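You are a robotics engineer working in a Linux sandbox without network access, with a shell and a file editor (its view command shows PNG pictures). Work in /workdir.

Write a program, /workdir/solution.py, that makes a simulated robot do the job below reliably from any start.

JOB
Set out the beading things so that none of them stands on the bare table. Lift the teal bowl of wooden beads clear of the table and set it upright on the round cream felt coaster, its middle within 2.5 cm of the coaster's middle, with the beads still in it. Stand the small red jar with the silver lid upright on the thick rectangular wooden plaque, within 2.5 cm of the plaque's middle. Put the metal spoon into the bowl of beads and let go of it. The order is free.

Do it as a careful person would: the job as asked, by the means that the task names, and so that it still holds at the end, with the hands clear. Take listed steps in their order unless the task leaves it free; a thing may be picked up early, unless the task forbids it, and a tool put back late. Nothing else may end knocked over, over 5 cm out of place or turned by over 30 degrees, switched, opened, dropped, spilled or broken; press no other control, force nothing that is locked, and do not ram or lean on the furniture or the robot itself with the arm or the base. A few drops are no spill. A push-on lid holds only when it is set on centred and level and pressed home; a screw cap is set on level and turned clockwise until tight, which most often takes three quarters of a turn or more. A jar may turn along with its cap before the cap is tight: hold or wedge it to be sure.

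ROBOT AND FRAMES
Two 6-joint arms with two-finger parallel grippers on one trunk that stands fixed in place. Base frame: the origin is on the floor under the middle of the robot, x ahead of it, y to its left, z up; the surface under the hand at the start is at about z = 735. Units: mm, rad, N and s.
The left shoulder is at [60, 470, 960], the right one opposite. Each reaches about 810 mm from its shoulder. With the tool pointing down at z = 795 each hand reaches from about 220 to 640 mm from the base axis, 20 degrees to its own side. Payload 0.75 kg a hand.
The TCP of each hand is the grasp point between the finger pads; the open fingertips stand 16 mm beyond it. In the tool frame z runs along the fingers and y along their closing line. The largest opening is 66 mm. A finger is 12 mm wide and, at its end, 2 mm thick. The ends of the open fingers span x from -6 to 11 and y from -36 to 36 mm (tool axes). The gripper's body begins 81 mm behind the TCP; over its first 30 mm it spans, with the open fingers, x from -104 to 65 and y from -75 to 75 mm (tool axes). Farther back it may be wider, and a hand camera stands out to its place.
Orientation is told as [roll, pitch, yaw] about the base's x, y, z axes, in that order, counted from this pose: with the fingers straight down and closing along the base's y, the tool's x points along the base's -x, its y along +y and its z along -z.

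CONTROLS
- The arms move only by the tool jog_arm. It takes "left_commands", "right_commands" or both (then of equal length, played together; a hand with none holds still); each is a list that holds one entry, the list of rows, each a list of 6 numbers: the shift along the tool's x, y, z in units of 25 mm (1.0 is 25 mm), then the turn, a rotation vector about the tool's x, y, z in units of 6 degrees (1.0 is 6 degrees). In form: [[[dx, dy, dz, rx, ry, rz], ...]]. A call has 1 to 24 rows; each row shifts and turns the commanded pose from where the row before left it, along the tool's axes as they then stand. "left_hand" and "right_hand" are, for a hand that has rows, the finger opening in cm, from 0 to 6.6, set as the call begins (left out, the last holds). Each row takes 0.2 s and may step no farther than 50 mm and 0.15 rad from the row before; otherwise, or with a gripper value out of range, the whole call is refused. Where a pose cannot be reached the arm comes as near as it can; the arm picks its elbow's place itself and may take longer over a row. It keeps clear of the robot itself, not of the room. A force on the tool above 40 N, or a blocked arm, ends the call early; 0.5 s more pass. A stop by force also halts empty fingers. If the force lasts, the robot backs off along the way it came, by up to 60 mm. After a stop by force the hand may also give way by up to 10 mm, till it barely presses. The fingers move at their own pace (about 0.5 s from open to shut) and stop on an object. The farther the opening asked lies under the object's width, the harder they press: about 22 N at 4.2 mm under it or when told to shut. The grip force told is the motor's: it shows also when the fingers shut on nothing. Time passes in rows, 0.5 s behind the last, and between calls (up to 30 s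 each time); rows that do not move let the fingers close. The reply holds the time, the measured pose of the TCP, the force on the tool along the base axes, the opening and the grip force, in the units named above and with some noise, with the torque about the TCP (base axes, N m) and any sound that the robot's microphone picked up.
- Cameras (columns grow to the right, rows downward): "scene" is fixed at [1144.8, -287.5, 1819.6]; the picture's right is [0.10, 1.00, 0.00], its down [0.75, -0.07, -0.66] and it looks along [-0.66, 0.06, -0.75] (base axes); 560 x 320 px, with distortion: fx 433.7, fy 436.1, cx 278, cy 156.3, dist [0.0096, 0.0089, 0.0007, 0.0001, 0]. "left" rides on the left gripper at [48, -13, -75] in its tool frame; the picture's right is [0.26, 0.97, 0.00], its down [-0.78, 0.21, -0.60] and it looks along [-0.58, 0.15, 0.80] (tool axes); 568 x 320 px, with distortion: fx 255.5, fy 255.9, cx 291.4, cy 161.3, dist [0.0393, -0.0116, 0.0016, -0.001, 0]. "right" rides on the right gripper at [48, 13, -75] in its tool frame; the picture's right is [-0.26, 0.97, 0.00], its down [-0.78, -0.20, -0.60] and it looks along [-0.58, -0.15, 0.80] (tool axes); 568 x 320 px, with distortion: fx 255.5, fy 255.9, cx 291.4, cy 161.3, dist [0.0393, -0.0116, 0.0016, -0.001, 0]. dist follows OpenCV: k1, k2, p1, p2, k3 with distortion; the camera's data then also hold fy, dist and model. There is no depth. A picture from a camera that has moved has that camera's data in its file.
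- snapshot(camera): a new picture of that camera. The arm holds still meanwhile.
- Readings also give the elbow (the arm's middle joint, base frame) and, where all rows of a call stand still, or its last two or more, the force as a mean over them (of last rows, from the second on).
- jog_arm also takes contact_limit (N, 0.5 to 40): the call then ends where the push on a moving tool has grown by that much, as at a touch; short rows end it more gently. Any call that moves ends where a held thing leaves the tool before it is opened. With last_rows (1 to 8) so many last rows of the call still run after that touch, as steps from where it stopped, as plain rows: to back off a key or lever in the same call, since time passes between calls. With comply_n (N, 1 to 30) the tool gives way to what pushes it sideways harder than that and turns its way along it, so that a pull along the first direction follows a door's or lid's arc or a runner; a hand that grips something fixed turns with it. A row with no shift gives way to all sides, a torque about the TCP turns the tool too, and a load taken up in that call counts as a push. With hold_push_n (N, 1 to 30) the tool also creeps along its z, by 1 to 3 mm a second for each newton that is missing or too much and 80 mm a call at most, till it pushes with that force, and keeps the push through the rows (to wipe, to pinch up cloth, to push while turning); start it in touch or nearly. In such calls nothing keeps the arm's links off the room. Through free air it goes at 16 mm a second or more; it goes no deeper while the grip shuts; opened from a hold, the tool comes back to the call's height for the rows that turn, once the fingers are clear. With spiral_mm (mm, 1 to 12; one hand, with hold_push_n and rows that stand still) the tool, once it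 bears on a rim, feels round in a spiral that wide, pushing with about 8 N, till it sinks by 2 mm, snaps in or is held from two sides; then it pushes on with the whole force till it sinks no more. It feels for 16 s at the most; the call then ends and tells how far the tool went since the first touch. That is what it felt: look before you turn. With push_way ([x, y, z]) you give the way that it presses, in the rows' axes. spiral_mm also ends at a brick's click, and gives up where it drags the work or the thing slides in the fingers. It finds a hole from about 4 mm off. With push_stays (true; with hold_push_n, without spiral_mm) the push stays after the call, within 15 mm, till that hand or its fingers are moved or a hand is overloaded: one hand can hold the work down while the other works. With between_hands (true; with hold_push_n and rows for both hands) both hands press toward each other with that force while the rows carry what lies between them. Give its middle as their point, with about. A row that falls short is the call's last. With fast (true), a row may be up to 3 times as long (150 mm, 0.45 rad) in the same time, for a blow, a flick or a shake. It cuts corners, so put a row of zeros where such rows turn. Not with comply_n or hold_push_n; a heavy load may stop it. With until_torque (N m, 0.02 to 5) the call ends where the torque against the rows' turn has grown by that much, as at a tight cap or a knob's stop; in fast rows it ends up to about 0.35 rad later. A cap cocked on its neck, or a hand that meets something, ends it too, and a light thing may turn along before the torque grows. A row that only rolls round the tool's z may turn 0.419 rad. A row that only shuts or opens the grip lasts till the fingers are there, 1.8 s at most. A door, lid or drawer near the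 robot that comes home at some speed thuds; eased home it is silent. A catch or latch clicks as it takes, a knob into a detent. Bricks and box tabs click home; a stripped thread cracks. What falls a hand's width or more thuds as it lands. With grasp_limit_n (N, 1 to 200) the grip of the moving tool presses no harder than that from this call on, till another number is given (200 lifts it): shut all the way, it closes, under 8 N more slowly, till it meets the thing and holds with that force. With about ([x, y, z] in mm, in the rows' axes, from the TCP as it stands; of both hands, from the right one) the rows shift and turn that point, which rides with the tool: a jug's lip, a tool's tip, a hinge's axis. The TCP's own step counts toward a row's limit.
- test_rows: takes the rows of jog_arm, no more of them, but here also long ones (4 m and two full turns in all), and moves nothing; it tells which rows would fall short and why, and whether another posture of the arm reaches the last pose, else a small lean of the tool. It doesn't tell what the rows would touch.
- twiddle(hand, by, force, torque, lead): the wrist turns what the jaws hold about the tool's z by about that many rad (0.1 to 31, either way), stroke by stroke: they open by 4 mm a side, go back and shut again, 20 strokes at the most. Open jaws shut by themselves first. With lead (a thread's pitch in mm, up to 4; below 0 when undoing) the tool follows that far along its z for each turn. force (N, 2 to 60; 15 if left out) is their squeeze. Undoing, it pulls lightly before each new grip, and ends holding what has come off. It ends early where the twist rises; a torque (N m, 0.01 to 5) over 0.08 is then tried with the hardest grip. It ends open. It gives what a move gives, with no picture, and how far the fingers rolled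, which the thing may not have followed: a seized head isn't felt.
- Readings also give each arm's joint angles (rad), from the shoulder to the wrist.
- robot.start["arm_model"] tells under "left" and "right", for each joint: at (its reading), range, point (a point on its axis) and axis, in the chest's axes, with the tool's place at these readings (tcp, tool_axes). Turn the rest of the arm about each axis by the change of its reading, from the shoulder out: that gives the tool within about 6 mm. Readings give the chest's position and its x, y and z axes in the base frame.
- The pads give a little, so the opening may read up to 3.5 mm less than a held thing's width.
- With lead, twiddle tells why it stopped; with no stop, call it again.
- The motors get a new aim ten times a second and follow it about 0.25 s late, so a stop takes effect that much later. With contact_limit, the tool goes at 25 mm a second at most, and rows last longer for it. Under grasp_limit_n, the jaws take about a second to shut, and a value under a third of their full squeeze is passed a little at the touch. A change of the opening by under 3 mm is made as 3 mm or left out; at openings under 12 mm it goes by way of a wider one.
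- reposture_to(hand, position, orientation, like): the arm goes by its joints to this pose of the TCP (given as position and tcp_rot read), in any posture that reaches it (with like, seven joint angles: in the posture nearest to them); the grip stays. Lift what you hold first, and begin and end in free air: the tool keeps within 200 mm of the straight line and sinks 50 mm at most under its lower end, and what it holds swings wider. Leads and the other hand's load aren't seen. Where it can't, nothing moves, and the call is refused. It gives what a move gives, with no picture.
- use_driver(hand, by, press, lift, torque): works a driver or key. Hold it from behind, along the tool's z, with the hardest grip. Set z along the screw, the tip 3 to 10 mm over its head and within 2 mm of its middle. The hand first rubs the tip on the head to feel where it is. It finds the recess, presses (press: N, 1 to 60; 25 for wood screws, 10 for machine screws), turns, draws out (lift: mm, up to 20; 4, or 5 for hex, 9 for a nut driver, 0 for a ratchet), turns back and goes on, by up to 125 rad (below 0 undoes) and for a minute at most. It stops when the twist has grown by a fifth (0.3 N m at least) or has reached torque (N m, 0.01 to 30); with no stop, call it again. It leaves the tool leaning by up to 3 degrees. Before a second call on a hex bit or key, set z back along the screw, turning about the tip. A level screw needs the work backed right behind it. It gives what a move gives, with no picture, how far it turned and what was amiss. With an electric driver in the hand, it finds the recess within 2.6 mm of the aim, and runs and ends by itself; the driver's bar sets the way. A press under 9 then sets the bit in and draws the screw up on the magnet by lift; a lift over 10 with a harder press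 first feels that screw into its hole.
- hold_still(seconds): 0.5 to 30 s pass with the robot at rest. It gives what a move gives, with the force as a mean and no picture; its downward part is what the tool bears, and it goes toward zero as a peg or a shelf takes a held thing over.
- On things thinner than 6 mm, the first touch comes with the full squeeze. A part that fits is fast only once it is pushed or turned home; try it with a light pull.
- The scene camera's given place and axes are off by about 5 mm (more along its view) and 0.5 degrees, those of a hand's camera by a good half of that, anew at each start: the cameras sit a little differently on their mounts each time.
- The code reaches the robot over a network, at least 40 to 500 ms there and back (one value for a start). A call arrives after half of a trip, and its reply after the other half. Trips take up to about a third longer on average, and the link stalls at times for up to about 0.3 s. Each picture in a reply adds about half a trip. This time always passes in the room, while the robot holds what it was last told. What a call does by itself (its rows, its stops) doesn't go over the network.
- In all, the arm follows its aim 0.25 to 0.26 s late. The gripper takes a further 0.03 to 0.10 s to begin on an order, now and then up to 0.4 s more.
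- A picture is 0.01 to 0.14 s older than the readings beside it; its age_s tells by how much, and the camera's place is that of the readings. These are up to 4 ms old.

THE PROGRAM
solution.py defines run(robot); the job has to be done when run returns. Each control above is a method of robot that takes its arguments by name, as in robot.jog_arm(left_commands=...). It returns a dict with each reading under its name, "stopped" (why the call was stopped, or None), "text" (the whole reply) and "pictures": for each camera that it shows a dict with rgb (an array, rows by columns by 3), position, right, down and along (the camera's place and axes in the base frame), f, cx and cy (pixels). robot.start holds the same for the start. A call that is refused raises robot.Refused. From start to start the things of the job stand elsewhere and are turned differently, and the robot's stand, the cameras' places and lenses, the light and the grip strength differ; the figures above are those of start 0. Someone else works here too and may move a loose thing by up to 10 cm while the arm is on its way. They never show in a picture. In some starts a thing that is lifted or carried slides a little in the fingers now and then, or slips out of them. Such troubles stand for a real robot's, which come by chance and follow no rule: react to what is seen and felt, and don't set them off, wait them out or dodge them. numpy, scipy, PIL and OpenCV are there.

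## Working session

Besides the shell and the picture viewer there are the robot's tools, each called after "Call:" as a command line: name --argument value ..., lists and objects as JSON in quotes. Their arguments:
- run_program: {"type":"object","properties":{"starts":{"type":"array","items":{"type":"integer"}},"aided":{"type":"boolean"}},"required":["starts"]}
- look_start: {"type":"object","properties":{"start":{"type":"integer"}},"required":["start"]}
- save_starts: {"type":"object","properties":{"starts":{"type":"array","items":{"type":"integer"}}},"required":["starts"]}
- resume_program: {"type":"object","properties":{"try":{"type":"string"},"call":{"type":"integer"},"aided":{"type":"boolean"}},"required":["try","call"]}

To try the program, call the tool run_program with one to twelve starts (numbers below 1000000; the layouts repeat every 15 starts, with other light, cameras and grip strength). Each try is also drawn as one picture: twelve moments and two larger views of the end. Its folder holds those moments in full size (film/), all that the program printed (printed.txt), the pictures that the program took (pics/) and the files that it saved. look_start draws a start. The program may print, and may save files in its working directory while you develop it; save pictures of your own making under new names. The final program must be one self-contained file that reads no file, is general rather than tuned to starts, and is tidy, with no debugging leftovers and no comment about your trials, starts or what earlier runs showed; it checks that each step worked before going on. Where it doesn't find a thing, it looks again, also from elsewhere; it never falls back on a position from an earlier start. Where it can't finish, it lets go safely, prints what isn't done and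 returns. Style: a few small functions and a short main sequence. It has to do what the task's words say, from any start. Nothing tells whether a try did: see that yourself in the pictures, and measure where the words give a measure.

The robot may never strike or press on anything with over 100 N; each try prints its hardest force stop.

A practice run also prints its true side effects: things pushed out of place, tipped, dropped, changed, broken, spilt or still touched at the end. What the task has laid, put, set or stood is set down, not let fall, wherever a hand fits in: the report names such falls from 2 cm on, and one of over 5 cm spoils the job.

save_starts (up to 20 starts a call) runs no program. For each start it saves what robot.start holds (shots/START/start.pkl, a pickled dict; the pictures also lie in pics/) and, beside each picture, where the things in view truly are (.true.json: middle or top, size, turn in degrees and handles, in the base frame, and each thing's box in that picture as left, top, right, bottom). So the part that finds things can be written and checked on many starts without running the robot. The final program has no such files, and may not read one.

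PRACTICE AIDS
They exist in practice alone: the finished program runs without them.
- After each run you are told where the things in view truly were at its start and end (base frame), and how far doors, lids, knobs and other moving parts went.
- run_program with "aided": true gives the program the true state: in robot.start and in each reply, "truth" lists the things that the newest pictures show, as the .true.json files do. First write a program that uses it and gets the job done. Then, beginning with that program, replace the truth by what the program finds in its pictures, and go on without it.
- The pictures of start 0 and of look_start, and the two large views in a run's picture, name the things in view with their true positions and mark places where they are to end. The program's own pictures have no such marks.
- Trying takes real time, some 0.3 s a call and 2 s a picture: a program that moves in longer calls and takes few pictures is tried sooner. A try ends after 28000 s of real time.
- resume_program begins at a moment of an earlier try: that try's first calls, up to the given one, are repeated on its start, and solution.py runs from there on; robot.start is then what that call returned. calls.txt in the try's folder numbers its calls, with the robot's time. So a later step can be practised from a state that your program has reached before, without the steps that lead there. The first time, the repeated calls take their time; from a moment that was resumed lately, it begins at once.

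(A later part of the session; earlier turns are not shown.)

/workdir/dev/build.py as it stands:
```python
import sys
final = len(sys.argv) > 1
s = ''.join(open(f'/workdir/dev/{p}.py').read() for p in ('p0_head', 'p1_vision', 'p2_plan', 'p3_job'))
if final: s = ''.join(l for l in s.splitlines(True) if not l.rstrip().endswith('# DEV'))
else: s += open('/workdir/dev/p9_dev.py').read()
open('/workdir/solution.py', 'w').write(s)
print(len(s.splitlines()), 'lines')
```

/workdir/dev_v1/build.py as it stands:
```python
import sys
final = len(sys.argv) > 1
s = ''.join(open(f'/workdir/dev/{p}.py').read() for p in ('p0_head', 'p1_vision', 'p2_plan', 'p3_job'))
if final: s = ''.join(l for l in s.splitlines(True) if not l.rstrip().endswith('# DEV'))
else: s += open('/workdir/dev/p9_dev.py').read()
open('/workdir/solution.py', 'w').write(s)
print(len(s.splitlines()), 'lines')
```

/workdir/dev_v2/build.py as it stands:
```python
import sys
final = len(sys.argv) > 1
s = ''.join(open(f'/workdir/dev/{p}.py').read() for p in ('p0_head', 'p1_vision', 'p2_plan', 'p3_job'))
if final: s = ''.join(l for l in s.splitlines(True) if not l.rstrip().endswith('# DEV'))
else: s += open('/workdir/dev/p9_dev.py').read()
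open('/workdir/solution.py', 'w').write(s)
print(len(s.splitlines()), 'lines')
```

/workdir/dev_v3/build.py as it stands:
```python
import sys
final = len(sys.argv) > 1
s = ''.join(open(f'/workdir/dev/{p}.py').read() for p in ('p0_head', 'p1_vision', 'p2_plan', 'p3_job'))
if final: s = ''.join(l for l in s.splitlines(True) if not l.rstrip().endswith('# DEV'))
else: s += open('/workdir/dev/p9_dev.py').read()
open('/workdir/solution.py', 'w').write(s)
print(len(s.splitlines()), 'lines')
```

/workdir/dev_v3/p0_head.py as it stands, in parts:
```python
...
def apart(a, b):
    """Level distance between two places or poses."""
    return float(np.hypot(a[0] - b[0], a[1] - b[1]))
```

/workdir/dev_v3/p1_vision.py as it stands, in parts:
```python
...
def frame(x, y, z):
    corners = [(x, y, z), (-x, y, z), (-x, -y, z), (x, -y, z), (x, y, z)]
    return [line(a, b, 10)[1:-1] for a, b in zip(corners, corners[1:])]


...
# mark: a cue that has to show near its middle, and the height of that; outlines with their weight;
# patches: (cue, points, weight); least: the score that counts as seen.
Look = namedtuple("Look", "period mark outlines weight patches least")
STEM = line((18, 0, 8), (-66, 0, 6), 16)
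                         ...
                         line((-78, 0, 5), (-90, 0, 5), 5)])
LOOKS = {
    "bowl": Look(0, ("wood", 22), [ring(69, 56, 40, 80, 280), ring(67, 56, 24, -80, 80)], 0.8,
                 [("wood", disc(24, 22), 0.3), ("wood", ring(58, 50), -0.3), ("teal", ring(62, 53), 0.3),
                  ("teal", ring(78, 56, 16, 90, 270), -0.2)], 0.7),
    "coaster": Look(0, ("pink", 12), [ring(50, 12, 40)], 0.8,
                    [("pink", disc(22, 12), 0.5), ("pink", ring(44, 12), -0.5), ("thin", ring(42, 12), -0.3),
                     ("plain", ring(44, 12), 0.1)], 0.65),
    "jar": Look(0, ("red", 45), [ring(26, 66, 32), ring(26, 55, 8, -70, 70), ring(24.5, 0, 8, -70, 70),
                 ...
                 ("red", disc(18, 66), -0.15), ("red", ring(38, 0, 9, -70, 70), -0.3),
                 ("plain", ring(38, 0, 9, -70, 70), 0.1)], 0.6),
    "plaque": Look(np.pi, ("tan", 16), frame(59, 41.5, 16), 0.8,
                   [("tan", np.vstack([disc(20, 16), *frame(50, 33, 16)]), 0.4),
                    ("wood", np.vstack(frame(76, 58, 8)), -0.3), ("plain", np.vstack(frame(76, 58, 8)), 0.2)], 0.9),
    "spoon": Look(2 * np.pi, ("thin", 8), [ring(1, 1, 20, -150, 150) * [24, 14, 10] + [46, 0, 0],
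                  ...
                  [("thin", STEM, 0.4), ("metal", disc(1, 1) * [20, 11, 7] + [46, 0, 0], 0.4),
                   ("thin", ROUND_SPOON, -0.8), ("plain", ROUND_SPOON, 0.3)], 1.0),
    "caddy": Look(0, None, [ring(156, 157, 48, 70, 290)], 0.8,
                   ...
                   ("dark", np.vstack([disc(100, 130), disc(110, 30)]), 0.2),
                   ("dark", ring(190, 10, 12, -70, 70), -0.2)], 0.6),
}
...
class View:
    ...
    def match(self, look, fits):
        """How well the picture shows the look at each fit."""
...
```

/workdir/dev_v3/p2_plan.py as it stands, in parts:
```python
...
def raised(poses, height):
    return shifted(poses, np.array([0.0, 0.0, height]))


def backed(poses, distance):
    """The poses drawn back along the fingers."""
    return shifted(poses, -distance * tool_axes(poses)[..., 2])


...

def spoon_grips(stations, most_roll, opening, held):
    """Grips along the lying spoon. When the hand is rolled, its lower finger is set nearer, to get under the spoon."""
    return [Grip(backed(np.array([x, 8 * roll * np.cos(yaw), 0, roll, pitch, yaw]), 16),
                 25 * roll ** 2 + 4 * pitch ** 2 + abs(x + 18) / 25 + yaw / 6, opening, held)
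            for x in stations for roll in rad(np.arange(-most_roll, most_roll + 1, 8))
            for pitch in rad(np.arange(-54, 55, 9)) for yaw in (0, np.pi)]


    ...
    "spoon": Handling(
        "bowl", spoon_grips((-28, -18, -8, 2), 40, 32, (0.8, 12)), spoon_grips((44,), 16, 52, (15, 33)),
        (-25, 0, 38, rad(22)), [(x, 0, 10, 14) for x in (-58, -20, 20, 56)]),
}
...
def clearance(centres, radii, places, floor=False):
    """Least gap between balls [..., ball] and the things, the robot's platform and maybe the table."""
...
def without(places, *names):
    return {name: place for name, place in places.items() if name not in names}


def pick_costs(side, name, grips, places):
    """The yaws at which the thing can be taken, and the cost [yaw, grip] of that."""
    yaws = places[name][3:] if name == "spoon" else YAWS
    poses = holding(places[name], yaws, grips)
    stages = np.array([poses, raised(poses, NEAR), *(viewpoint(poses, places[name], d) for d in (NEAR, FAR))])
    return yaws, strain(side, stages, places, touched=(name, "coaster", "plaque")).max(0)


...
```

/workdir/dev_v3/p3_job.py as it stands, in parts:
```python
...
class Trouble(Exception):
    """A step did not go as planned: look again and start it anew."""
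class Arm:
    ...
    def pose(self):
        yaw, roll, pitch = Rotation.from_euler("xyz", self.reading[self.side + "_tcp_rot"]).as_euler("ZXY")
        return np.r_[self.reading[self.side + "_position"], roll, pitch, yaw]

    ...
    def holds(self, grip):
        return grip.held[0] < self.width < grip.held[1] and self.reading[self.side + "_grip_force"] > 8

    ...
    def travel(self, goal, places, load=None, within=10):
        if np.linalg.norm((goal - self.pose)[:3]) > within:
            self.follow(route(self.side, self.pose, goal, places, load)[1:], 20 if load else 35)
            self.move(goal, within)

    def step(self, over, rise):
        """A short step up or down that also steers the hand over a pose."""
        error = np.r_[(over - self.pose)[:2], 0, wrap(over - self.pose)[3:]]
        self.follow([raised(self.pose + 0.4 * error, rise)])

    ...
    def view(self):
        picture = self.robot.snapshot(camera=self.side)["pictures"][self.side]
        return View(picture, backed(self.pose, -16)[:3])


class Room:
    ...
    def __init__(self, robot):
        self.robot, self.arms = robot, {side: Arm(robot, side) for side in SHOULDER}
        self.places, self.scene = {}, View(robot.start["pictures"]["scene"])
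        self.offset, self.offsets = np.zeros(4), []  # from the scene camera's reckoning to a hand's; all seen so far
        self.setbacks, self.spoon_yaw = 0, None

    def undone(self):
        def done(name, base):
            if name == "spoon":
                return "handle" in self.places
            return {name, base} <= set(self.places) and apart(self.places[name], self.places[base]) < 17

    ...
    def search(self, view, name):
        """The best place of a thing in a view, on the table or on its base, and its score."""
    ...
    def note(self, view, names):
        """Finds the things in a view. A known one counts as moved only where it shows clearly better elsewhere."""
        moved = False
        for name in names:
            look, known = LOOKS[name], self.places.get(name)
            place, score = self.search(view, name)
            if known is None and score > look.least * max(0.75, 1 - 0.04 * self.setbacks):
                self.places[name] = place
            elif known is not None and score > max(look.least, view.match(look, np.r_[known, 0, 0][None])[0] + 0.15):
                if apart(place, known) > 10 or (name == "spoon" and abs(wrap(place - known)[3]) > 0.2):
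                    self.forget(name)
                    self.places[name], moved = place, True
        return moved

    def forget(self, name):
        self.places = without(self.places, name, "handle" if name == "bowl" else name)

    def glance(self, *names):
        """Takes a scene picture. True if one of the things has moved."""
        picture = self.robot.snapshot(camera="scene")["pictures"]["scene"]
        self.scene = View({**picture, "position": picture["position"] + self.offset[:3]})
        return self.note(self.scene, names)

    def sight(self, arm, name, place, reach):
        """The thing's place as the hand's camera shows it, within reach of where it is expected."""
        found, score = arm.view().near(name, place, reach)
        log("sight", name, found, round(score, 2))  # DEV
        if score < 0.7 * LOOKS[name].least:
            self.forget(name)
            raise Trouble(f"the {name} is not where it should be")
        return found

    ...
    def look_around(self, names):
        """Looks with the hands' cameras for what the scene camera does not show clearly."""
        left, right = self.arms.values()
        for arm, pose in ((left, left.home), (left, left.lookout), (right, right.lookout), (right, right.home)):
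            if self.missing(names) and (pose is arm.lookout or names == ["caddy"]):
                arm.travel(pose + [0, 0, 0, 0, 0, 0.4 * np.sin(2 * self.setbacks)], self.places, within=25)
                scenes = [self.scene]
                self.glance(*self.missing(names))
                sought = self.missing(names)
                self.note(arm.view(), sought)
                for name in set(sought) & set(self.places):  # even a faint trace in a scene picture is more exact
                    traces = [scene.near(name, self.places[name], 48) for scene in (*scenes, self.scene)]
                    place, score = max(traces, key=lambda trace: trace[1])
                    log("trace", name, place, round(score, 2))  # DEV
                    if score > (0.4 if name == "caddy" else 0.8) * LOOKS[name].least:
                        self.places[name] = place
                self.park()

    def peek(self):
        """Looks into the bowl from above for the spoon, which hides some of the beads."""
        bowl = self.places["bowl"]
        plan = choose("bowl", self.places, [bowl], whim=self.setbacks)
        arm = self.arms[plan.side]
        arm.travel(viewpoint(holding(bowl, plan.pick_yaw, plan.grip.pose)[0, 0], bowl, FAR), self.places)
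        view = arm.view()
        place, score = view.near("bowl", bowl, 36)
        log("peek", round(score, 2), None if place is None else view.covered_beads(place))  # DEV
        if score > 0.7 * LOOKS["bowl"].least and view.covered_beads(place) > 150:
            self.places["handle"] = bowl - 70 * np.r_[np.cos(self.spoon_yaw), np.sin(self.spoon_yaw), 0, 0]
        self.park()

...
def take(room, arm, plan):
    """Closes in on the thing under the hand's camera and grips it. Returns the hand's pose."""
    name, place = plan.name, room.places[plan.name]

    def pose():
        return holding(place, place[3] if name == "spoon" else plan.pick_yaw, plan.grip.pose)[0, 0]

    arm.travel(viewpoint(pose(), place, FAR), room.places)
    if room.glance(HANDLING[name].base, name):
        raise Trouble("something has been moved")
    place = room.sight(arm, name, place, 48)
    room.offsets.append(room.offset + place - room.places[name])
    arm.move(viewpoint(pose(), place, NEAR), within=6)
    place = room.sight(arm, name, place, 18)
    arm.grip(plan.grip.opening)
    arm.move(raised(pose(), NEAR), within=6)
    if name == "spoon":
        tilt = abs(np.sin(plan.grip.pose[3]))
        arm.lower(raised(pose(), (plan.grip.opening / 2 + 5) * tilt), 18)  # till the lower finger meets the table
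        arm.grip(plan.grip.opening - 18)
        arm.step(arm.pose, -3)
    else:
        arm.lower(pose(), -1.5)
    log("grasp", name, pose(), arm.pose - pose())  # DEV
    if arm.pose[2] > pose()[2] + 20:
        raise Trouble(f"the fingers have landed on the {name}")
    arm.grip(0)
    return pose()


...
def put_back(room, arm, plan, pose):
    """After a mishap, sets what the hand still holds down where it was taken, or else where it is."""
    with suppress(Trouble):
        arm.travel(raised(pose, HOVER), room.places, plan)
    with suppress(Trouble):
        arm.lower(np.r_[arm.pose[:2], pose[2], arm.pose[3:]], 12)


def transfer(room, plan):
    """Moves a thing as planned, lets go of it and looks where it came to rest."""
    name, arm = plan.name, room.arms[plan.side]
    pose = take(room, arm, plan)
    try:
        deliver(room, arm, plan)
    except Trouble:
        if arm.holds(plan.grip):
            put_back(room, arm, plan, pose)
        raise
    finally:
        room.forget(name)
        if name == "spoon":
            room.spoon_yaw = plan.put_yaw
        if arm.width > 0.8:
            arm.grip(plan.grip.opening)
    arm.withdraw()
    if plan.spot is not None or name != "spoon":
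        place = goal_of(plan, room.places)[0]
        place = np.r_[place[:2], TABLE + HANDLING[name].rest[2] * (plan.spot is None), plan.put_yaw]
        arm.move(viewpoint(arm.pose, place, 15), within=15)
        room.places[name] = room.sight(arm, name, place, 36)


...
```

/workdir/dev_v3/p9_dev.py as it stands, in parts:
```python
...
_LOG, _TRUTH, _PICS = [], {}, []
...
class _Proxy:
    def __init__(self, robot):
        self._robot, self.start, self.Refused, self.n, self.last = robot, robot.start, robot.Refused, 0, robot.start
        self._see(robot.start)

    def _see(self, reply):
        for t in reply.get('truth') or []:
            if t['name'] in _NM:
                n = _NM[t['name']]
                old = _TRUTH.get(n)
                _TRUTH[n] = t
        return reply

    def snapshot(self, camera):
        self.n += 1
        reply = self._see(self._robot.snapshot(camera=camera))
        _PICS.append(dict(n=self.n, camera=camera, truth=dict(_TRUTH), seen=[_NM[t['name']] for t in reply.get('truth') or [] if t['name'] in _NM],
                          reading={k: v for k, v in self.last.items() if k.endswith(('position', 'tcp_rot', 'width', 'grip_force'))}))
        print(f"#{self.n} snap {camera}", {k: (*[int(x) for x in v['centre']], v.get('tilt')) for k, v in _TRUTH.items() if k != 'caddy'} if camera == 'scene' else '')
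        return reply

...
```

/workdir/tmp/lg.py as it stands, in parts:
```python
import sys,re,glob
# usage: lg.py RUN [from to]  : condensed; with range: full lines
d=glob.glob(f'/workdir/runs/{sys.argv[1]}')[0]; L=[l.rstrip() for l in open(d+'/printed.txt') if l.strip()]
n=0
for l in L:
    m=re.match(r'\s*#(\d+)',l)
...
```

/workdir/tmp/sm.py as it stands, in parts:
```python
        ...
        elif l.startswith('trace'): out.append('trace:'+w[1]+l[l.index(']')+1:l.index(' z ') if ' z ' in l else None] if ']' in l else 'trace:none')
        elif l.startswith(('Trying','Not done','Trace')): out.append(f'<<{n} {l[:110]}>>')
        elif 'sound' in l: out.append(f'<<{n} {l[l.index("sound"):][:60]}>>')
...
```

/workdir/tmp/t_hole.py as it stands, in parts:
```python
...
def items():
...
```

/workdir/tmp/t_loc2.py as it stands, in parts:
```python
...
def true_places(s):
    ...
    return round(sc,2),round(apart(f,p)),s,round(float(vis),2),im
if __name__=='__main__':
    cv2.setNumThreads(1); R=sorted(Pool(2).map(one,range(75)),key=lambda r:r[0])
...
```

```bash
cd /workdir/tmp && cat > t_mc.py <<'E'
from t_loc2 import true_places
import sys
exec(''.join(open(f'/workdir/dev/{p}.py').read() for p in ('p0_head','p1_vision','p2_plan','p3_job')))
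from multiprocessing import Pool
def G(stations,most_roll,skews):
    return np.array([backed(np.array([x,8*roll*np.cos(yaw),0,roll,pitch,yaw+rad(k)]),16) for x in stations for roll in rad(np.arange(-most_roll,most_roll+1,8)) for pitch in rad(np.arange(-54,55,9)) for yaw in (0,np.pi) for k in skews])
S={'stem':G((-28,-18,-8,2),40,(0,)),'stem24':G((-28,-18,-8,2),24,(0,)),'head8':G((44,),8,(0,)),'head0k':G((44,),0,(-40,-20,0,20,40)),'head8k':G((44,),8,(-40,-20,0,20,40)),'end':G((-54,-42),40,(0,)),'end16k':G((-54,-30,0),16,(-40,-20,0,20,40)),'end0k':G((-54,-30,0),0,(-50,-25,0,25,50))}
def one(s):
    rng=np.random.default_rng(s); out=[]
    P=true_places(s); P['jar']=P['plaque']+[0,0,16,0]; P['bowl']=P['coaster']+[0,0,12,0]
    while len(out)<24:
        a=rng.uniform(0,6.283); d=rng.uniform(70,100); q=P['spoon']+[d*np.cos(a),d*np.sin(a),0,rng.uniform(-.25,.25)]
        pts=q[:3]+np.outer([-66,-30,0,30,60],[np.cos(q[3]),np.sin(q[3]),0])+[0,0,5]
        if clearance(pts,12,without(P,'spoon'))<0: continue
        Q={**P,'spoon':q}
        out.append([s,*q[:2],np.degrees(q[3])]+[min(pick_costs(side,'spoon',g,Q)[1].min() for side in SHOULDER) for g in S.values()])
    return out
if __name__=='__main__':
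    R=np.array(sum(Pool(2).map(one,range(15)),[])); C=R[:,4:]<1000; N=list(S)
    print({n:round(C[:,i].mean(),3) for i,n in enumerate(N)})
    for combo in (('stem','head8'),('stem','head0k'),('stem','head8k'),('stem','end'),('stem','end','head8'),('stem','end','head8k'),('stem','end16k','head8k'),('stem','end0k','head0k'),N):
        print(combo, round(C[:,[N.index(c) for c in combo]].any(1).mean(),3))
    print(np.round(R[~C.any(1)][:,:4]).astype(int).tolist())
    np.save('mc.npy',R)
E
time python t_mc.py
```

```text
{'stem': np.float64(0.867), 'stem24': np.float64(0.778), 'head8': np.float64(0.681), 'head0k': np.float64(0.733), 'head8k': np.float64(0.789), 'end': np.float64(0.806), 'end16k': np.float64(0.85), 'end0k': np.float64(0.8)}
('stem', 'head8') 0.875
('stem', 'head0k') 0.881
('stem', 'head8k') 0.897
('stem', 'end') 0.892
('stem', 'end', 'head8') 0.9
('stem', 'end', 'head8k') 0.919
('stem', 'end16k', 'head8k') 0.906
('stem', 'end0k', 'head0k') 0.881
['stem', 'stem24', 'head8', 'head0k', 'head8k', 'end', 'end16k', 'end0k'] 0.919
[[3, 592, 164, 148], [3, 590, 170, 149], [4, 640, 104, -117], [5, 620, -6, -79], [7, 734, -84, -142], [7, 686, -12, -164], [7, 722, -68, -152], [7, 716, -131, -151], [7, 671, -2, -160], [7, 683, -23, -140], [7, 688, -19, -158], [7, 659, 1, -157], [7, 702, -151, -162], [9, 638, 48, -132], [11, 650, 41, 67], [11, 634, 19, 72], [11, 678, 106, 76], [11, 677, 107, 68], [11, 681, 78, 72], [11, 663, 109, 67], [11, 658, 90, 70], [14, 650, -78, 140], [14, 671, -23, 138], [14, 660, -63, 137], [14, 645, -63, 126], [14, 676, -50, 153], [14, 652, -54, 150], [14, 667, -7, 153], [14, 673, 3, 147]]
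real	1m4.790s
user	1m57.525s
sys	0m2.820s
```

```bash
cd /workdir && python - <<'E'
import glob,re,numpy as np
for d in sorted(glob.glob('runs/0*')):
    try: L=open(d+'/printed.txt').read().splitlines()
    except: continue
    prev=None; held=set(); out=[]
    for l in L:
        m=re.search(r'w ([\d.]+) ([\d.]+) HELD (\w+)',l)
        if m and float(m.group(1))>0.8: held.add(m.group(3))
        if 'snap scene' in l and '{' in l:
            T=eval(l[l.index('{'):])
            if prev:
                for k in T:
                    if k in prev and k not in held and np.hypot(T[k][0]-prev[k][0],T[k][1]-prev[k][1])>25: out.append((k,prev[k][:2],T[k][:2],round(np.hypot(T[k][0]-prev[k][0],T[k][1]-prev[k][1]))))
            prev=T
            if 'w 0.0' not in l: pass
        m=re.search(r' w ([\d.]+) ([\d.]+)',l)
        if m and float(m.group(2))<3 and 'snap' not in l: opened=True
        if l.startswith('plan'): held=set()
    print(d[5:],out)
E
```

```text
002_start0 []
006_start0 []
007_start0 []
008_start0 []
008_start1 []
008_start6 []
009_start0 []
009_start1 []
009_start2 []
010_start0 []
010_start2 []
010_start8 []
011_start10 []
011_start14 []
011_start3 [('bowl', (311, -196), (341, -155), 51), ('coaster', (312, -184), (331, -160), 31)]
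011_start4 [('bowl', (304, -220), (302, -182), 38)]
011_start5 []
011_start7 []
012_start14 []
012_start22 []
012_start3 []
012_start4 [('jar', (387, -343), (367, -285), 61), ('spoon', (282, -73), (275, -231), 158)]
013_start14 []
013_start3 [('jar', (419, -302), (331, -283), 90)]
013_start49 []
013_start5 [('jar', (278, -415), (372, -445), 99)]
013_start58 []
013_start8 []
014_start14 [('spoon', (593, -9), (656, 45), 83)]
014_start26 [('spoon', (584, 91), (637, 35), 77)]
014_start49 [('jar', (387, -343), (289, -321), 100)]
014_start5 [('spoon', (527, 30), (579, -23), 74)]
014_start7 [('jar', (384, -213), (362, -302), 92)]
014_start8 []
015_start14 []
```

```bash
cd /workdir && python tmp/lg.py 014_start5 470 484; echo; python tmp/lg.py 014_start5 344 352; echo; grep -h -A5 "^lower" runs/014_start{7,8,49}/printed.txt | grep -B4 -A1 "grasp spoon" | sed -e 's/  */ /g' | cut -c1-150
```

```text
 #470 r t571.8 n1 [303.6,-199.4,766.9] [0 0 81] F [-0.3,0.6,6.1] w 32.0 0.1
 #471 r t572.7 n1 [303.2,-199.5,764.1] [0 0 81] F [-1.4,-0.1,6.1] w 32.0 0.0
 #472 r t573.5 n1 [303.9,-199.2,761.6] [0 0 81] F [2.4,2.5,5.7] w 32.0 0.0
 #473 r t574.4 n1 [303.5,-199.4,758.3] [0 0 81] F [2.0,1.3,5.8] w 32.0 0.1
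 #474 r t575.2 n1 [302.4,-200.4,754.2] [0 0 81] F [-2.2,-3.8,4.7] w 32.0 0.1
 #475 r t576.2 n1 [302.2,-201.1,752.9] [0 0 81] F [-5.2,-5.5,9.9] w 32.0 0.1
 #476 r t577.1 n1 [302.4,-201.0,752.8] [0 0 81] F [-8.3,-8.6,19.5] w 32.0 1.4
lower [15.9 13.1 10.6 7.3 3.2 1.9 1.8] [5.7 5.8 4.7 9.9 19.5] 5.7 21
 #477 r t578.7 n4 [299.2,-200.0,752.3] [0 0 81] F [-6.6,-2.3,23.5] w 16.0 5.2
 #478 r t579.6 n1 [299.3,-200.0,752.2] [0 0 81] F [-8.7,-4.7,31.6] w 16.0 5.5
grasp spoon [303.14 -199.92 751. 0. 0. 1.41] [-3.84 -0.08 1.2 0.01 0. 0.01]
 #479 r t580.5 n4 [300.6,-198.1,752.4] [0 0 82] F [2.9,2.8,0.2] w 13.2 0.0 STOP stopped in row 1 (right hand): the force on the tool passed its limit at 59 N (the readings are from after the stop); th
 #480 r t582.2 n4 [299.4,-198.8,752.3] [0 0 82] F [2.9,3.0,-0.8] w 5.2 32.6 HELD spoon [-10. 2. 10.] tilt 12
 #481 r t583.8 n5 [295.6,-203.4,797.7] [1 1 82] F [1.7,-0.4,-10.0] w 5.2 33.4 HELD spoon [-9. -0. 11.] tilt 13
 #482 r t584.7 n1 [297.9,-200.0,805.9] [0 0 82] F [-0.6,-1.5,-9.3] w 5.2 32.8 HELD spoon [-9. -1. 10.] tilt 13
 #483 r t588.5 n16 [338.9,-258.7,868.7] [8 8 27] F [-2.0,-1.2,-8.6] w 5.2 32.9 HELD spoon [-6. -3. 13.] tilt 12
 #484 r t592.4 n16 [370.7,-322.7,853.7] [3 21 -28] F [2.9,0.1,5.9] w 4.8 33.2 HELD spoon [-7. -5. 15.] tilt 26

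 #344 r t413.9 n1 [587.8,-73.0,766.0] [-18 -26 104] F [-4.9,-2.8,9.4] w 52.0 0.4
 #345 r t414.8 n1 [587.8,-73.0,766.0] [-18 -26 104] F [-9.3,-4.8,12.5] w 52.0 0.4
 #346 r t415.6 n1 [588.2,-72.8,766.0] [-18 -26 104] F [-2.8,-2.0,12.4] w 52.0 1.4
 #347 r t416.7 n1 [589.0,-72.9,765.9] [-18 -26 104] F [-19.8,-11.1,15.6] w 52.0 0.9
lower [12.8 10. 9.1 8.8 8.8 8.8 8.7] [7.4 9.4 12.5 12.4 15.6] 5.199999999999999 20
 #348 r t418.3 n4 [588.0,-72.9,762.6] [-18 -26 104] F [-24.7,-14.5,14.0] w 34.8 1.3
 #349 r t419.2 n1 [588.8,-72.7,763.1] [-18 -26 104] F [-27.0,-16.2,16.5] w 34.8 2.6
grasp spoon [587.61 -74.29 748.7 -0.28 -0.47 1.68] [1.19 1.59 14.4 -0.01 -0. -0.]
 #350 r t420.9 n4 [592.1,-73.3,762.6] [-19 -26 105] F [-2.1,-1.6,11.8] w 4.0 33.3 HELD spoon [-38. 7. 39.] tilt 39
 #351 r t422.7 n4 [597.4,-75.7,766.1] [-19 -26 104] F [-12.3,-7.3,10.5] w 51.2 0.1
Trying again: the spoon is not in the fingers
 #352 r t423.6 n1 [597.2,-75.8,766.0] [-19 -26 104] F [12.7,8.1,5.5] w 51.2 0.1

--
lower [18.3 16.9 12.4 8.1 5.8 5.7 5.6] [ 4.8 5.2 8.2 10.7 12.4] 4.6 21 
 #200 r t264.0 n4 [599.5, -103.6, 754.7] [ 0 -27 31] F [-8.6, -6.0, 9.7] w 34.3 0.7 
 #201 r t264.9 n1 [599.5, -103.6, 754.6] [ 0 -27 31] F [-18.5, -14.5, 14.1] w 34.3 1.0 
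grasp spoon [ 595.94 -101.37 749.26 0. -0.47 0.55] [ 3.56 -2.23 5.34 0. -0.01 -0. ] 
 #202 r t266.7 n4 [600.9, -103.6, 754.4] [ 0 -28 31] F [-15.5, -12.3, 11.1] w 27.4 21.1 HELD spoon [-32. -9. 31.] tilt 6 
--
--
lower [11.6 8.4 6. 2.9 0.3 -1.7 -1.8] [ 5.7 4.7 5.8 8.3 13.5] 5.4 22 
 #282 r t371.7 n4 [412.2, -244.7, 748.4] [ 1 9 -72] F [-4.7, -5.2, 8.9] w 14.2 0.7 
 #283 r t372.7 n1 [412.5, -244.7, 748.3] [ 1 9 -72] F [-7.4, -6.8, 15.7] w 13.7 0.0 
grasp spoon [ 408.98 -244.87 750.8 -0. 0.16 -1.26] [ 3.52 0.17 -2.5 0.01 0. -0. ] 
 #284 r t374.5 n4 [414.2, -244.2, 748.5] [ 1 9 -72] F [-0.1, -2.3, 14.4] w 5.6 21.1 HELD spoon [-12. 0. 5.] tilt 14 
--
--
lower [10.8 7.9 4.5 3.5 -0.2 -1.9 -2.1] [ 5.5 5.3 6.1 10.9 16.7] 5.4 23 
 #335 r t444.2 n4 [407.5, -252.5, 748.9] [ 1 9 -76] F [-2.8, -2.5, 12.7] w 13.8 0.6 
 #336 r t445.2 n1 [407.8, -252.4, 748.8] [ 1 9 -76] F [-5.5, -7.1, 19.5] w 13.2 0.1 
grasp spoon [ 402.41 -253.72 750.8 0. 0.16 -1.32] [ 5.39 1.32 -2. 0.02 0. -0. ] 
 #337 r t447.0 n4 [410.0, -251.8, 748.5] [ 1 9 -76] F [-6.4, -6.7, 15.6] w 5.0 21.0 HELD spoon [-2. 2. 6.] tilt 3 
--
--
lower [ 9. 5.4 4.6 -0.1 -1. -0.9 -1.1] [ 5.1 5.1 8.7 11.1 16. ] 5.1 31 
 #206 l t244.3 n4 [522.2, 80.2, 748.1] [ 0 18 156] F [-11.8, 13.2, 14.5] w 14.5 2.2 
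 #207 l t245.1 n1 [522.3, 80.0, 748.0] [ 0 18 156] F [-19.7, 20.0, 17.5] w 14.5 2.9 
grasp spoon [518.5 76.6 749.94 0. 0.31 2.72] [ 3.8 3.4 -1.94 -0. 0. 0.01] 
 #208 l t246.7 n4 [524.6, 78.7, 747.7] [ 0 19 156] F [-12.5, 14.0, 14.5] w 5.0 23.5 HELD spoon [4. 0. 6.] tilt 23 
--
--
lower [16.1 8.7 7.4 3.1 2. 2. 1.8] [ 5.2 5.4 7. 10.5 12.8] 4.55 22 
 #199 l t268.4 n4 [531.4, 97.2, 755.0] [ 8 18 -130] F [-9.4, 6.6, 11.1] w 34.8 1.5 
 #200 l t269.4 n1 [531.5, 97.1, 755.0] [ 8 18 -130] F [-16.6, 14.9, 15.5] w 35.1 3.4 
grasp spoon [530.85 98.22 750.07 0.14 0.31 -2.31] [ 0.65 -1.12 4.93 -0. 0.01 -0.01] 
 #201 l t271.1 n4 [533.6, 95.5, 754.6] [ 9 18 -130] F [-3.2, 1.7, 11.8] w 26.2 33.4 HELD spoon [41. -5. 26.] tilt 5 
--
--
lower [18.3 15.9 13.4 10.8 7.2 3.3 3.3] [ 4.9 4.6 4. 6.3 11.8] 4.6 27 
 #250 l t341.1 n4 [499.5, 117.7, 755.4] [ 8 27 -139] F [-16.4, 16.9, 9.2] w 34.3 1.9 
 #251 l t342.0 n1 [500.0, 117.3, 755.3] [ 8 27 -139] F [-18.4, 17.6, 14.1] w 34.6 2.7 
grasp spoon [500.25 115.64 749.12 0.14 0.47 -2.49] [-0.25 1.66 6.18 -0.01 0.01 0. ] 
 #252 l t343.8 n4 [501.4, 115.1, 755.0] [ 9 27 -139] F [-7.4, 10.1, 9.5] w 27.3 32.6 HELD spoon [38. -6. 33.] tilt 15 
--
--
lower [9.6 7.1 5.5 3.4 1.1 1. 0.8] [ 4.6 4.9 7.1 10.1 13.6] 4.4 22 
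 #332 r t452.5 n4 [418.6, -103.6, 753.3] [ 7 -9 136] F [3.4, 1.8, 9.1] w 14.0 1.0 
 #333 r t453.5 n1 [418.8, -103.4, 753.2] [ 7 -9 136] F [2.9, 2.5, 11.9] w 13.8 0.1 
grasp spoon [ 416.18 -105.74 750.65 0.14 -0.16 2.38] [ 2.62 2.34 2.55 -0.02 -0. 0. ] 
 #334 r t455.2 n4 [418.6, -103.7, 752.8] [ 7 -9 136] F [2.9, 1.7, 12.3] w 6.2 33.1 HELD spoon [-17. 3. 14.] tilt 16 
```

```bash
cd /workdir && python - <<'E'
import glob,re,numpy as np,collections
S=collections.defaultdict(list)
for d in sorted(glob.glob('/workdir/runs/01[2-4]*')):
    for l in open(d+'/printed.txt'):
        if l.startswith(('sight','trace')) and ' err ' in l:
            m=re.search(r'\] ([-\d.]+) +err \[(.*?)\]',l); e=np.hypot(*[float(v) for v in m.group(2).split()])
            S[(l.split()[0],l.split()[1],e<25)].append(float(m.group(1)))
for k,v in sorted(S.items()): print(k,len(v),sorted(v)[:6],max(v))
E
python - <<'E'
import re
def sub(f,a,b,n=1):
    s=open(f).read(); assert s.count(a)>=1,(f,a); assert n==0 or s.count(a)==n,(f,a,s.count(a)); open(f,'w').write(s.replace(a,b))
V,P,J,D=[f'/workdir/dev/{p}.py' for p in ('p1_vision','p2_plan','p3_job','p9_dev')]
sub(V,'''# patches: (cue, points, weight); least: the score that counts as seen.
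Look = namedtuple("Look", "period mark outlines weight patches least")''','''# patches: (cue, points, weight); the scores that count as seen: least anywhere, faint where it is expected.
Look = namedtuple("Look", "period mark outlines weight patches least faint")''')
sub(V,'-0.2)], 0.7),','-0.2)], 0.7, 0.55),')
sub(V,'0.1)], 0.65),','0.1)], 0.65, 0.5),')
sub(V,'0.1)], 0.6),','0.1)], 0.6, 0.5),')
sub(V,'''("wood", np.vstack(frame(76, 58, 8)), -0.3), ("plain", np.vstack(frame(76, 58, 8)), 0.2)], 0.9),''','''("wood", ROUND_PLAQUE, -0.3), ("plain", ROUND_PLAQUE, 0.2)], 0.9, 0.7),''')
sub(V,'''LOOKS = {''','''ROUND_PLAQUE = np.vstack(frame(76, 58, 8))
LOOKS = {''')
sub(V,'0.3)], 1.0),','0.3)], 1.0, 0.88),')
sub(V,'-0.2)], 0.6),','-0.2)], 0.6, 0.25),')
sub(P,'''def spoon_grips(stations, most_roll, opening, held):
    """Grips along the lying spoon. When the hand is rolled, its lower finger is set nearer, to get under the spoon."""
    return [Grip(backed(np.array([x, 8 * roll * np.cos(yaw), 0, roll, pitch, yaw]), 16),
                 25 * roll ** 2 + 4 * pitch ** 2 + abs(x + 18) / 25 + yaw / 6, opening, held)
            for x in stations for roll in rad(np.arange(-most_roll, most_roll + 1, 8))
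            for pitch in rad(np.arange(-54, 55, 9)) for yaw in (0, np.pi)]
''','''def spoon_grips(stations, most_roll, opening, skews=(0,)):
    """Grips along the lying spoon. When the hand is rolled, its lower finger is set nearer, to get under the spoon."""
    return [Grip(backed(np.array([x, 8 * roll * np.cos(yaw), 0, roll, pitch, yaw + skew]), 16),
                 25 * roll ** 2 + 4 * pitch ** 2 + 8 * skew ** 2 + abs(x + 18) / 25 + yaw / 6,
                 opening, (0.8, opening - 18))
            for x in stations for roll in rad(np.arange(-most_roll, most_roll + 1, 8))
            for pitch in rad(np.arange(-54, 55, 9)) for yaw in (0, np.pi) for skew in rad(skews)]
''')
sub(P,'''        "bowl", spoon_grips((-28, -18, -8, 2), 40, 32, (0.8, 12)), spoon_grips((44,), 16, 52, (15, 33)),
''','''        "bowl", spoon_grips((-28, -18, -8, 2), 40, 32),
        spoon_grips((-54, -42), 40, 32) + spoon_grips((44,), 8, 56, (-40, -20, 0, 20, 40)),
''')
sub(J,'''        self.setbacks, self.spoon_yaw = 0, None
''','''        self.refuted = {name: [] for name in LOOKS}  # places at which a close look did not show the thing
        self.setbacks, self.spoon_yaw = 0, None
''')
sub(J,'''            if known is None and score > look.least * max(0.75, 1 - 0.04 * self.setbacks):
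                self.places[name] = place
            elif known is not None and score > max(look.least, view.match(look, np.r_[known, 0, 0][None])[0] + 0.15):
''','''            doubted = place is None or any(apart(place, spot) < 30 for spot in self.refuted[name])
            if known is None and score > look.least * (1.1 if doubted else max(0.8, 1 - 0.04 * self.setbacks)):
                self.places[name] = place
            elif known is not None and score > max(look.least, view.match(look, np.r_[known, 0, 0][None])[0] + 0.15):
''')
sub(J,'''        if score < 0.7 * LOOKS[name].least:
            self.forget(name)
''','''        if score < LOOKS[name].faint:
            self.forget(name)
            self.refuted[name].append(place)
''')
sub(J,'if score > (0.4 if name == "caddy" else 0.8) * LOOKS[name].least:','if score > LOOKS[name].faint:')
sub(J,'if score > 0.7 * LOOKS["bowl"].least and','if score > LOOKS["bowl"].faint and')
sub(J,'''    if room.glance(HANDLING[name].base, name):
        raise Trouble("something has been moved")
    place = room.sight(arm, name, place, 48)
    room.offsets.append(room.offset + place - room.places[name])
''','''    place = room.sight(arm, name, place, 48)
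    room.offsets.append(room.offset + np.clip(place - room.places[name], -20, 20))
''')
sub(J,'arm.step(arm.pose, -3)','arm.step(arm.pose, 2 - 12 * tilt)')
sub(J,'''    """After a mishap, sets what the hand still holds down where it was taken, or else where it is."""
    with suppress(Trouble):
        arm.travel(raised(pose, HOVER), room.places, plan)
''','''    """After a mishap, sets what the hand still holds down where it was taken, or else where it is."""
    with suppress(Trouble):
        if apart(arm.pose, pose) > 30:
            arm.travel(raised(pose, HOVER), room.places, plan)
''')
sub(J,'''        if arm.holds(plan.grip):
            put_back(room, arm, plan, pose)
''','''        if arm.width > 0.8 and arm.pose[2] > pose[2] + 20:
            put_back(room, arm, plan, pose)
''')
sub(J,'''    if plan.spot is not None or name != "spoon":
''','''    if name != "spoon":
''')
sub(J,'''        if name == "spoon":
            room.spoon_yaw = plan.put_yaw
''','''        if name == "spoon":
            room.spoon_yaw = plan.put_yaw if plan.spot is None else None
''')
sub(D,'''                old = _TRUTH.get(n)
''','''                old = _TRUTH.get(n)
                if old and np.hypot(*np.subtract(t['centre'], old['centre'])[:2]) > 25 and not any(
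                        self.last.get(s + '_grip_force', 0) > 8 or reply.get(s + '_grip_force', 0) > 8 for s in ('left', 'right')):
                    print('MOVED', n, old['centre'], t['centre'], old.get('yaw'), t.get('yaw'))
''')
s=open('/workdir/tmp/sm.py').read()
s=s.replace("l.startswith(('Trying','Not done','Trace'))","l.startswith(('Trying','Not done','Trace','MOVED'))")
open('/workdir/tmp/sm.py','w').write(s)
E
python dev/build.py; cd tmp; python t_plan5.py; sed -n '222,230p' ../runs/014_start14/calls.txt; grep -n "snap scene" ../runs/014_start26/printed.txt | cut -c1-20,130-200 | sed -n '8,20p'
```

```text
('sight', 'bowl', np.True_) 82 [0.75, 0.78, 0.8, 0.81, 0.83, 0.84] 1.18
('sight', 'coaster', np.True_) 17 [0.79, 0.79, 0.8, 0.8, 0.8, 0.8] 0.98
('sight', 'jar', np.False_) 6 [0.24, 0.25, 0.26, 0.26, 0.27, 0.28] 0.28
('sight', 'jar', np.True_) 86 [0.45, 0.47, 0.48, 0.48, 0.5, 0.5] 1.14
('sight', 'plaque', np.False_) 1 [0.8] 0.8
('sight', 'plaque', np.True_) 22 [1.02, 1.02, 1.03, 1.03, 1.04, 1.05] 1.15
('sight', 'spoon', np.False_) 9 [0.34, 0.34, 0.34, 0.36, 0.4, 0.4] 0.76
('sight', 'spoon', np.True_) 60 [0.65, 0.99, 1.05, 1.09, 1.1, 1.11] 1.51
('trace', 'spoon', np.True_) 3 [0.96, 0.96, 1.14] 1.14
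918 lines
 0 r  2.1 x-18  -8,  9                     |r  2.2 x-18  -8,  9                     |r  2.3 x-18  -8,  9                     |r  2.0 x-18  -8,  9                     
 1 r  4.1 x-18   8,-27                     |r  5.3 x-18   8,-27                     |r  5.4 x-18   8,-27                     |r  3.5 x-18   8,-27                     
 2 r  7.6 x-28 -16,-27                     |r  9.4 x -8 -24,-18                     |r  9.1 x-28 -16,-27                     |r  6.2 x-18  16, 18                     
 3 l  5.8 x-18  -8, 18 via 300,0 r1        |l  6.0 x-18  -8, 27 via 300,0 r1        |l  5.3 x-18   8,-18 via 350,0 r2        |l  6.1 x-18  -8, 27 via 300,0 r1        
 4 l  9.2 x 44  -8,-27 via 300,-50 r2      |l  9.7 x 44  -8,-27 via 300,-50 r2      |l  8.9 x 44  -8,-27 via 300,-50 r2      |l  9.8 x 44  -8,-27 via 400,-100 r2     
 5 r  9.8 x 44   8, 27 via 350,-200 r2     |r 11.7 x 44  -8,-36 via 350,-200 r2     |r 11.6 x 44  -8,-36 via 400,-150 r1     |r  8.9 x 44   8, 27 via 400,-200 r2     
 6 l  7.6 x-28  24, 18                     |l  8.0 x-28  24,  9                     |l  6.6 x-28  16,  9                     |l  8.2 x-28  24,  9                     
 7 r  9.2 x 44   8,-27 via 400,-250 r2     |r 10.0 x 44   0,-27 via 400,-250 r2     |r 10.1 x 44   8,-27 via 400,-250 r2     |r  9.1 x 44   0,-27 via 350,100 l4      
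 8 l  8.1 x  2   0, 18                     |l  8.8 x  2   0, 18                     |l  7.5 x  2  -8, 18                     |l  8.9 x  2   0, 18                     
 9 l  6.6 x-18  16, 18 via 350,50 r5       |l  8.2 x-18  16, 18 via 350,50 r5       |l  9.7 x  2  16,  9                     |l  7.9 x-18  16, 18 via 350,50 r5       
10 l  6.0 x-18   8, -9 via 300,-50 r1      |l  6.3 x-18  16, -9 via 350,-50 r1      |l  5.6 x-18   8, -9 via 300,-50 r1      |l  6.5 x-18  16, -9 via 350,-50 r1      
11 l 13.4 x  2  24,  0                     |l 18.6 x  2  24,  0                     |l 10.9 x -8  24,  0                     |l 17.8 x  2  24,  0                     
12 r  4.0 x-28  -8,-27                     |r  4.7 x-28  -8,-27                     |r  4.4 x-28  -8,-27                     |r  3.8 x-28  -8,-27                     
13 l  3.5 x  2   0,  9                     |l  3.5 x  2   0,  9                     |l  3.4 x  2   0,  9                     |l  3.6 x  2   0,  9                     
14 l 10.2 x 44   0,-36 via 450,-50 r3      |l 11.3 x 44   0,-36 via 450,-50 r4      |l  9.6 x 44   8,-36 via 450,-50 r5      |l 11.0 x 44   0,-36 via 300,-50 r2      
222 244.3 s jog_arm
223 245.1 s jog_arm
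224 246.9 s jog_arm
225 252.3 s jog_arm
226 252.5 s snapshot
227 259.6 s jog_arm
228 259.7 s snapshot
229 260.5 s snapshot
230 262.5 s jog_arm
199:#157 snap scene 4, 743, 0), 'spoon': (584, 91, 742, 0)}
211:#162 snap scene 4, 743, 0), 'spoon': (584, 91, 742, 0)}
216:#164 snap scene 4, 743, 0), 'spoon': (584, 91, 742, 0)}
228:#169 snap scene 4, 743, 0), 'spoon': (584, 91, 742, 0)}
235:#172 snap scene 4, 743, 0), 'spoon': (584, 91, 742, 0)}
242:#174 snap scene 4, 743, 0), 'spoon': (584, 91, 742, 0)}
254:#181 snap scene 4, 743, 0), 'spoon': (584, 91, 742, 0)}
259:#183 snap scene 4, 743, 0), 'spoon': (584, 91, 742, 0)}
271:#188 snap scene 4, 743, 0), 'spoon': (584, 91, 742, 0)}
291:#203 snap scene 4, 743, 0), 'spoon': (637, 35, 742, 18)}
299:#206 snap scene 4, 743, 0), 'spoon': (637, 35, 742, 18)}
310:#214 snap scene 4, 743, 0), 'spoon': (637, 35, 742, 18)}
318:#218 snap scene 4, 743, 0), 'spoon': (637, 35, 742, 18)}
```

```bash
cd /workdir && python - <<'E'
import glob,re,numpy as np,collections
for d in sorted(glob.glob('/workdir/runs/01[2-4]*')):
    n=0; prev=''
    for l in open(d+'/printed.txt'):
        m=re.match(r'\s*#(\d+)',l)
        if m: n=int(m.group(1))
        if l.startswith(('plan','grasp','put')): prev=l.split()[0]
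        if l.startswith('sight') and ' err ' in l:
            m=re.search(r'\] ([-\d.]+) +err \[(.*?)\]',l); e=np.hypot(*[float(v) for v in m.group(2).split()]); s=float(m.group(1)); k=l.split()[1]
            if (k=='jar' and e<25 and s<0.64) or (k=='plaque' and e>=25) or (k=='spoon' and e<25 and s<1.0): print(d[14:],n,prev,k,s,m.group(2))
E
```

```text
012_start22 227 put spoon 0.65 -6.9 15. 
012_start3 17  plaque 0.8 45.3 31.3
012_start3 99 plan jar 0.48  3.1 13.5
012_start3 169 plan jar 0.47  3.1 13.7
012_start3 243 plan jar 0.48  1.9 14.8
012_start3 319 plan jar 0.45  2.8 12.9
012_start3 389 plan jar 0.5  3.6 12.2
012_start3 463 plan jar 0.5  3.7 12.1
012_start3 530 plan jar 0.52  2.3 13.6
013_start49 383 put spoon 0.99 10.5 -7.5
```

```bash
cd /workdir && sed -i 's/("plain", ROUND_PLAQUE, 0.2)\], 0.9, 0.7)/("plain", ROUND_PLAQUE, 0.2)], 0.9, 0.85)/; s/0.1)\], 0.65, 0.5),/0.1)], 0.65, 0.55),/' dev/p1_vision.py && python dev/build.py && sed -n '200,204p' runs/014_start26/calls.txt
```

```text
918 lines
200 277.5 s jog_arm
201 278.3 s jog_arm
202 282.9 s jog_arm
203 283.0 s snapshot
204 289.3 s jog_arm
```

Call:
resume_program --try "014_start14" --call 227 --aided true

```text
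start 14: the program crashed; ended at 260 s after 0 calls; force stops 0; side effects: none; picture: runs/016_start14/film.png
truly, at the start (base frame, mm): wood bead bowl middle [264.0, 133.0, 763.0], turned -110.0 degrees; wool coaster middle [342.0, -192.0, 741.0], turned 86.0 degrees; bead jar middle [377.0, -299.0, 768.0], turned 57.0 degrees; wooden plaque middle [585.0, -165.0, 743.0], turned -115.0 degrees; bead spoon middle [593.0, -9.0, 742.0], turned 139.0 degrees; black caddy cup middle [537.0, 297.0, 827.0], turned -90.0 degrees; felt pen middle [535.0, 382.0, 860.0], turned -90.0 degrees; black caddy cup middle [643.0, 268.0, 827.0], turned -90.0 degrees; felt pen middle [587.0, 373.0, 860.0], turned -90.0 degrees; turning tool caddy basket middle [604.0, 336.0, 804.0], turned to -0.0 degrees (shut 0.0, open 360.0); felt pen middle [641.0, 353.0, 860.0], turned -90.0 degrees; felt pen middle [544.0, 434.0, 860.0], turned -90.0 degrees; black caddy cup middle [565.0, 403.0, 827.0], turned -90.0 degrees
truly, at the end (base frame, mm): wood bead bowl middle [339.0, -206.0, 775.0], turned -71.0 degrees; wool coaster middle [342.0, -192.0, 741.0], turned 86.0 degrees; bead jar middle [589.0, -166.0, 784.0], turned 131.0 degrees; wooden plaque middle [585.0, -165.0, 743.0], turned -115.0 degrees; bead spoon middle [656.0, 45.0, 742.0], turned 147.0 degrees; paint bottle middle [750.0, 45.0, 784.0], turned -140.0 degrees; black caddy cup middle [643.0, 268.0, 827.0], turned -90.0 degrees; paint bottle middle [780.0, 100.0, 784.0], turned -80.0 degrees; black caddy cup middle [537.0, 297.0, 827.0], turned -90.0 degrees; turning tool caddy basket middle [604.0, 336.0, 804.0], turned to -0.0 degrees (shut 0.0, open 360.0); felt pen middle [641.0, 353.0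, 860.0], turned -90.0 degrees; turning tool caddy middle [604.0, 336.0, 743.0], turned -90.0 degrees; glitter jar middle [830.0, 180.0, 760.0], turned -90.0 degrees; felt pen middle [587.0, 373.0, 860.0], turned -90.0 degrees; felt pen middle [535.0, 382.0, 860.0], turned -90.0 degrees; black caddy cup middle [672.0, 374.0, 827.0], turned -90.0 degrees
truly, parts that move: turning tool caddy basket turns from 0 (shut) to 360 (open) degrees: -0 at the start, -0 to -0 on the way, -0 at the end
Traceback (most recent call last):
  File "solution.py", line 915, in run
    _run(_Proxy(robot))
    ~~~~^^^^^^^^^^^^^^^
  File "solution.py", line 838, in run
    room = Room(robot)
  File "solution.py", line 586, in __init__
    self.places, self.scene = {}, View(robot.start["pictures"]["scene"])
                                       ~~~~~~~~~~~~~~~~~~~~~~~^^^^^^^^^
KeyError: 'scene'
```

```bash
cd /workdir && python - <<'E'
f='dev/p9_dev.py'; s=open(f).read()
s=s.replace("""        self._see(robot.start)
""","""        if 'scene' not in (robot.start.get('pictures') or {}):
            self.start = {**robot.start, 'pictures': robot.snapshot(camera='scene')['pictures']}
        self._see(robot.start)
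""")
open(f,'w').write(s)
E
python dev/build.py
```

```text
920 lines
```

Call:
resume_program --try "014_start14" --call 227 --aided true

```text
start 14: the program ran to its end; ended at 632 s after 158 calls; force stops 0; side effects: none; picture: runs/017_start14/film.png
truly, at the start (base frame, mm): wood bead bowl middle [264.0, 133.0, 763.0], turned -110.0 degrees; wool coaster middle [342.0, -192.0, 741.0], turned 86.0 degrees; bead jar middle [377.0, -299.0, 768.0], turned 57.0 degrees; wooden plaque middle [585.0, -165.0, 743.0], turned -115.0 degrees; bead spoon middle [593.0, -9.0, 742.0], turned 139.0 degrees; black caddy cup middle [537.0, 297.0, 827.0], turned -90.0 degrees; felt pen middle [535.0, 382.0, 860.0], turned -90.0 degrees; black caddy cup middle [643.0, 268.0, 827.0], turned -90.0 degrees; felt pen middle [587.0, 373.0, 860.0], turned -90.0 degrees; turning tool caddy basket middle [604.0, 336.0, 804.0], turned to -0.0 degrees (shut 0.0, open 360.0); felt pen middle [641.0, 353.0, 860.0], turned -90.0 degrees; felt pen middle [544.0, 434.0, 860.0], turned -90.0 degrees; black caddy cup middle [565.0, 403.0, 827.0], turned -90.0 degrees
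truly, at the end (base frame, mm): wood bead bowl middle [339.0, -206.0, 775.0], turned -71.0 degrees; wool coaster middle [342.0, -192.0, 741.0], turned 86.0 degrees; bead jar middle [589.0, -166.0, 784.0], turned 131.0 degrees; wooden plaque middle [585.0, -165.0, 743.0], turned -115.0 degrees; bead spoon middle [656.0, 45.0, 742.0], turned 147.0 degrees; felt pen middle [535.0, 382.0, 860.0], turned -90.0 degrees; felt pen middle [544.0, 434.0, 860.0], turned -90.0 degrees; felt pen middle [587.0, 373.0, 860.0], turned -90.0 degrees; felt pen middle [596.0, 424.0, 860.0], turned -90.0 degrees; black caddy cup middle [565.0, 403.0, 827.0], turned -90.0 degrees; black caddy cup middle [537.0, 297.0, 827.0], turned -90.0 degrees; felt pen middle [651.0, 405.0, 860.0], turned -90.0 degrees; felt pen middle [641.0, 353.0, 860.0], turned -90.0 degrees; turning tool caddy basket middle [604.0, 336.0, 804.0], turned to -0.0 degrees (shut 0.0, open 360.0); black caddy cup middle [672.0, 374.0, 827.0], turned -90.0 degrees; felt pen middle [703.0, 396.0, 860.0], turned -90.0 degrees
truly, parts that move: turning tool caddy basket turns from 0 (shut) to 360 (open) degrees: -0 at the start, -0 to -0 on the way, -0 at the end
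0 tyaw 86.0
#151 snap left 
search coaster [728.92  28.22 735.56  -0.38] 0.31  err [386.9 220.2] z 0.6 tyaw 86.0
  #152 l t619.2 n16 [363.9, 317.6, 1085.9] [ -7  -8 -11] F [13.0, -6.3, 8.3] w 66.0 0.1  
  #153 l t623.0 n16 [330.5, 442.0, 1069.6] [ -1 -24 -20] F [10.3, -1.2, 7.9] w 66.0 0.1  
  #154 r t627.1 n16 [330.2, -171.7, 1072.3] [-1  5 37] F [-10.2, -11.5, -8.3] w 66.0 0.0  
#155 snap scene {'bowl': (339, -206, 775, 0), 'coaster': (342, -192, 741, 0), 'jar': (589, -166, 784, 0), 'plaque': (585, -165, 743, 0), 'spoon': (656, 45, 742, 18)}
search coaster [ 571.31 -534.86  735.     -0.  ] 0.42  err [ 229.3 -342.9] z 0.0 tyaw 86.0
#156 snap right 
search coaster [ 580.35 -553.89  733.38    0.02] 0.49  err [ 238.3 -361.9] z -1.6 tyaw 86.0
  #157 r t631.5 n16 [331.0, -442.4, 1067.5] [  1 -24  20] F [8.8, 0.8, 6.5] w 66.0 0.1  
search spoon [651.47  38.21 735.     2.55] 1.25  err [-4.5 -6.8] z 4.0 tyaw 147.0
Trying again: the bowl or the coaster is not to be seen
Not done: bowl, spoon
```

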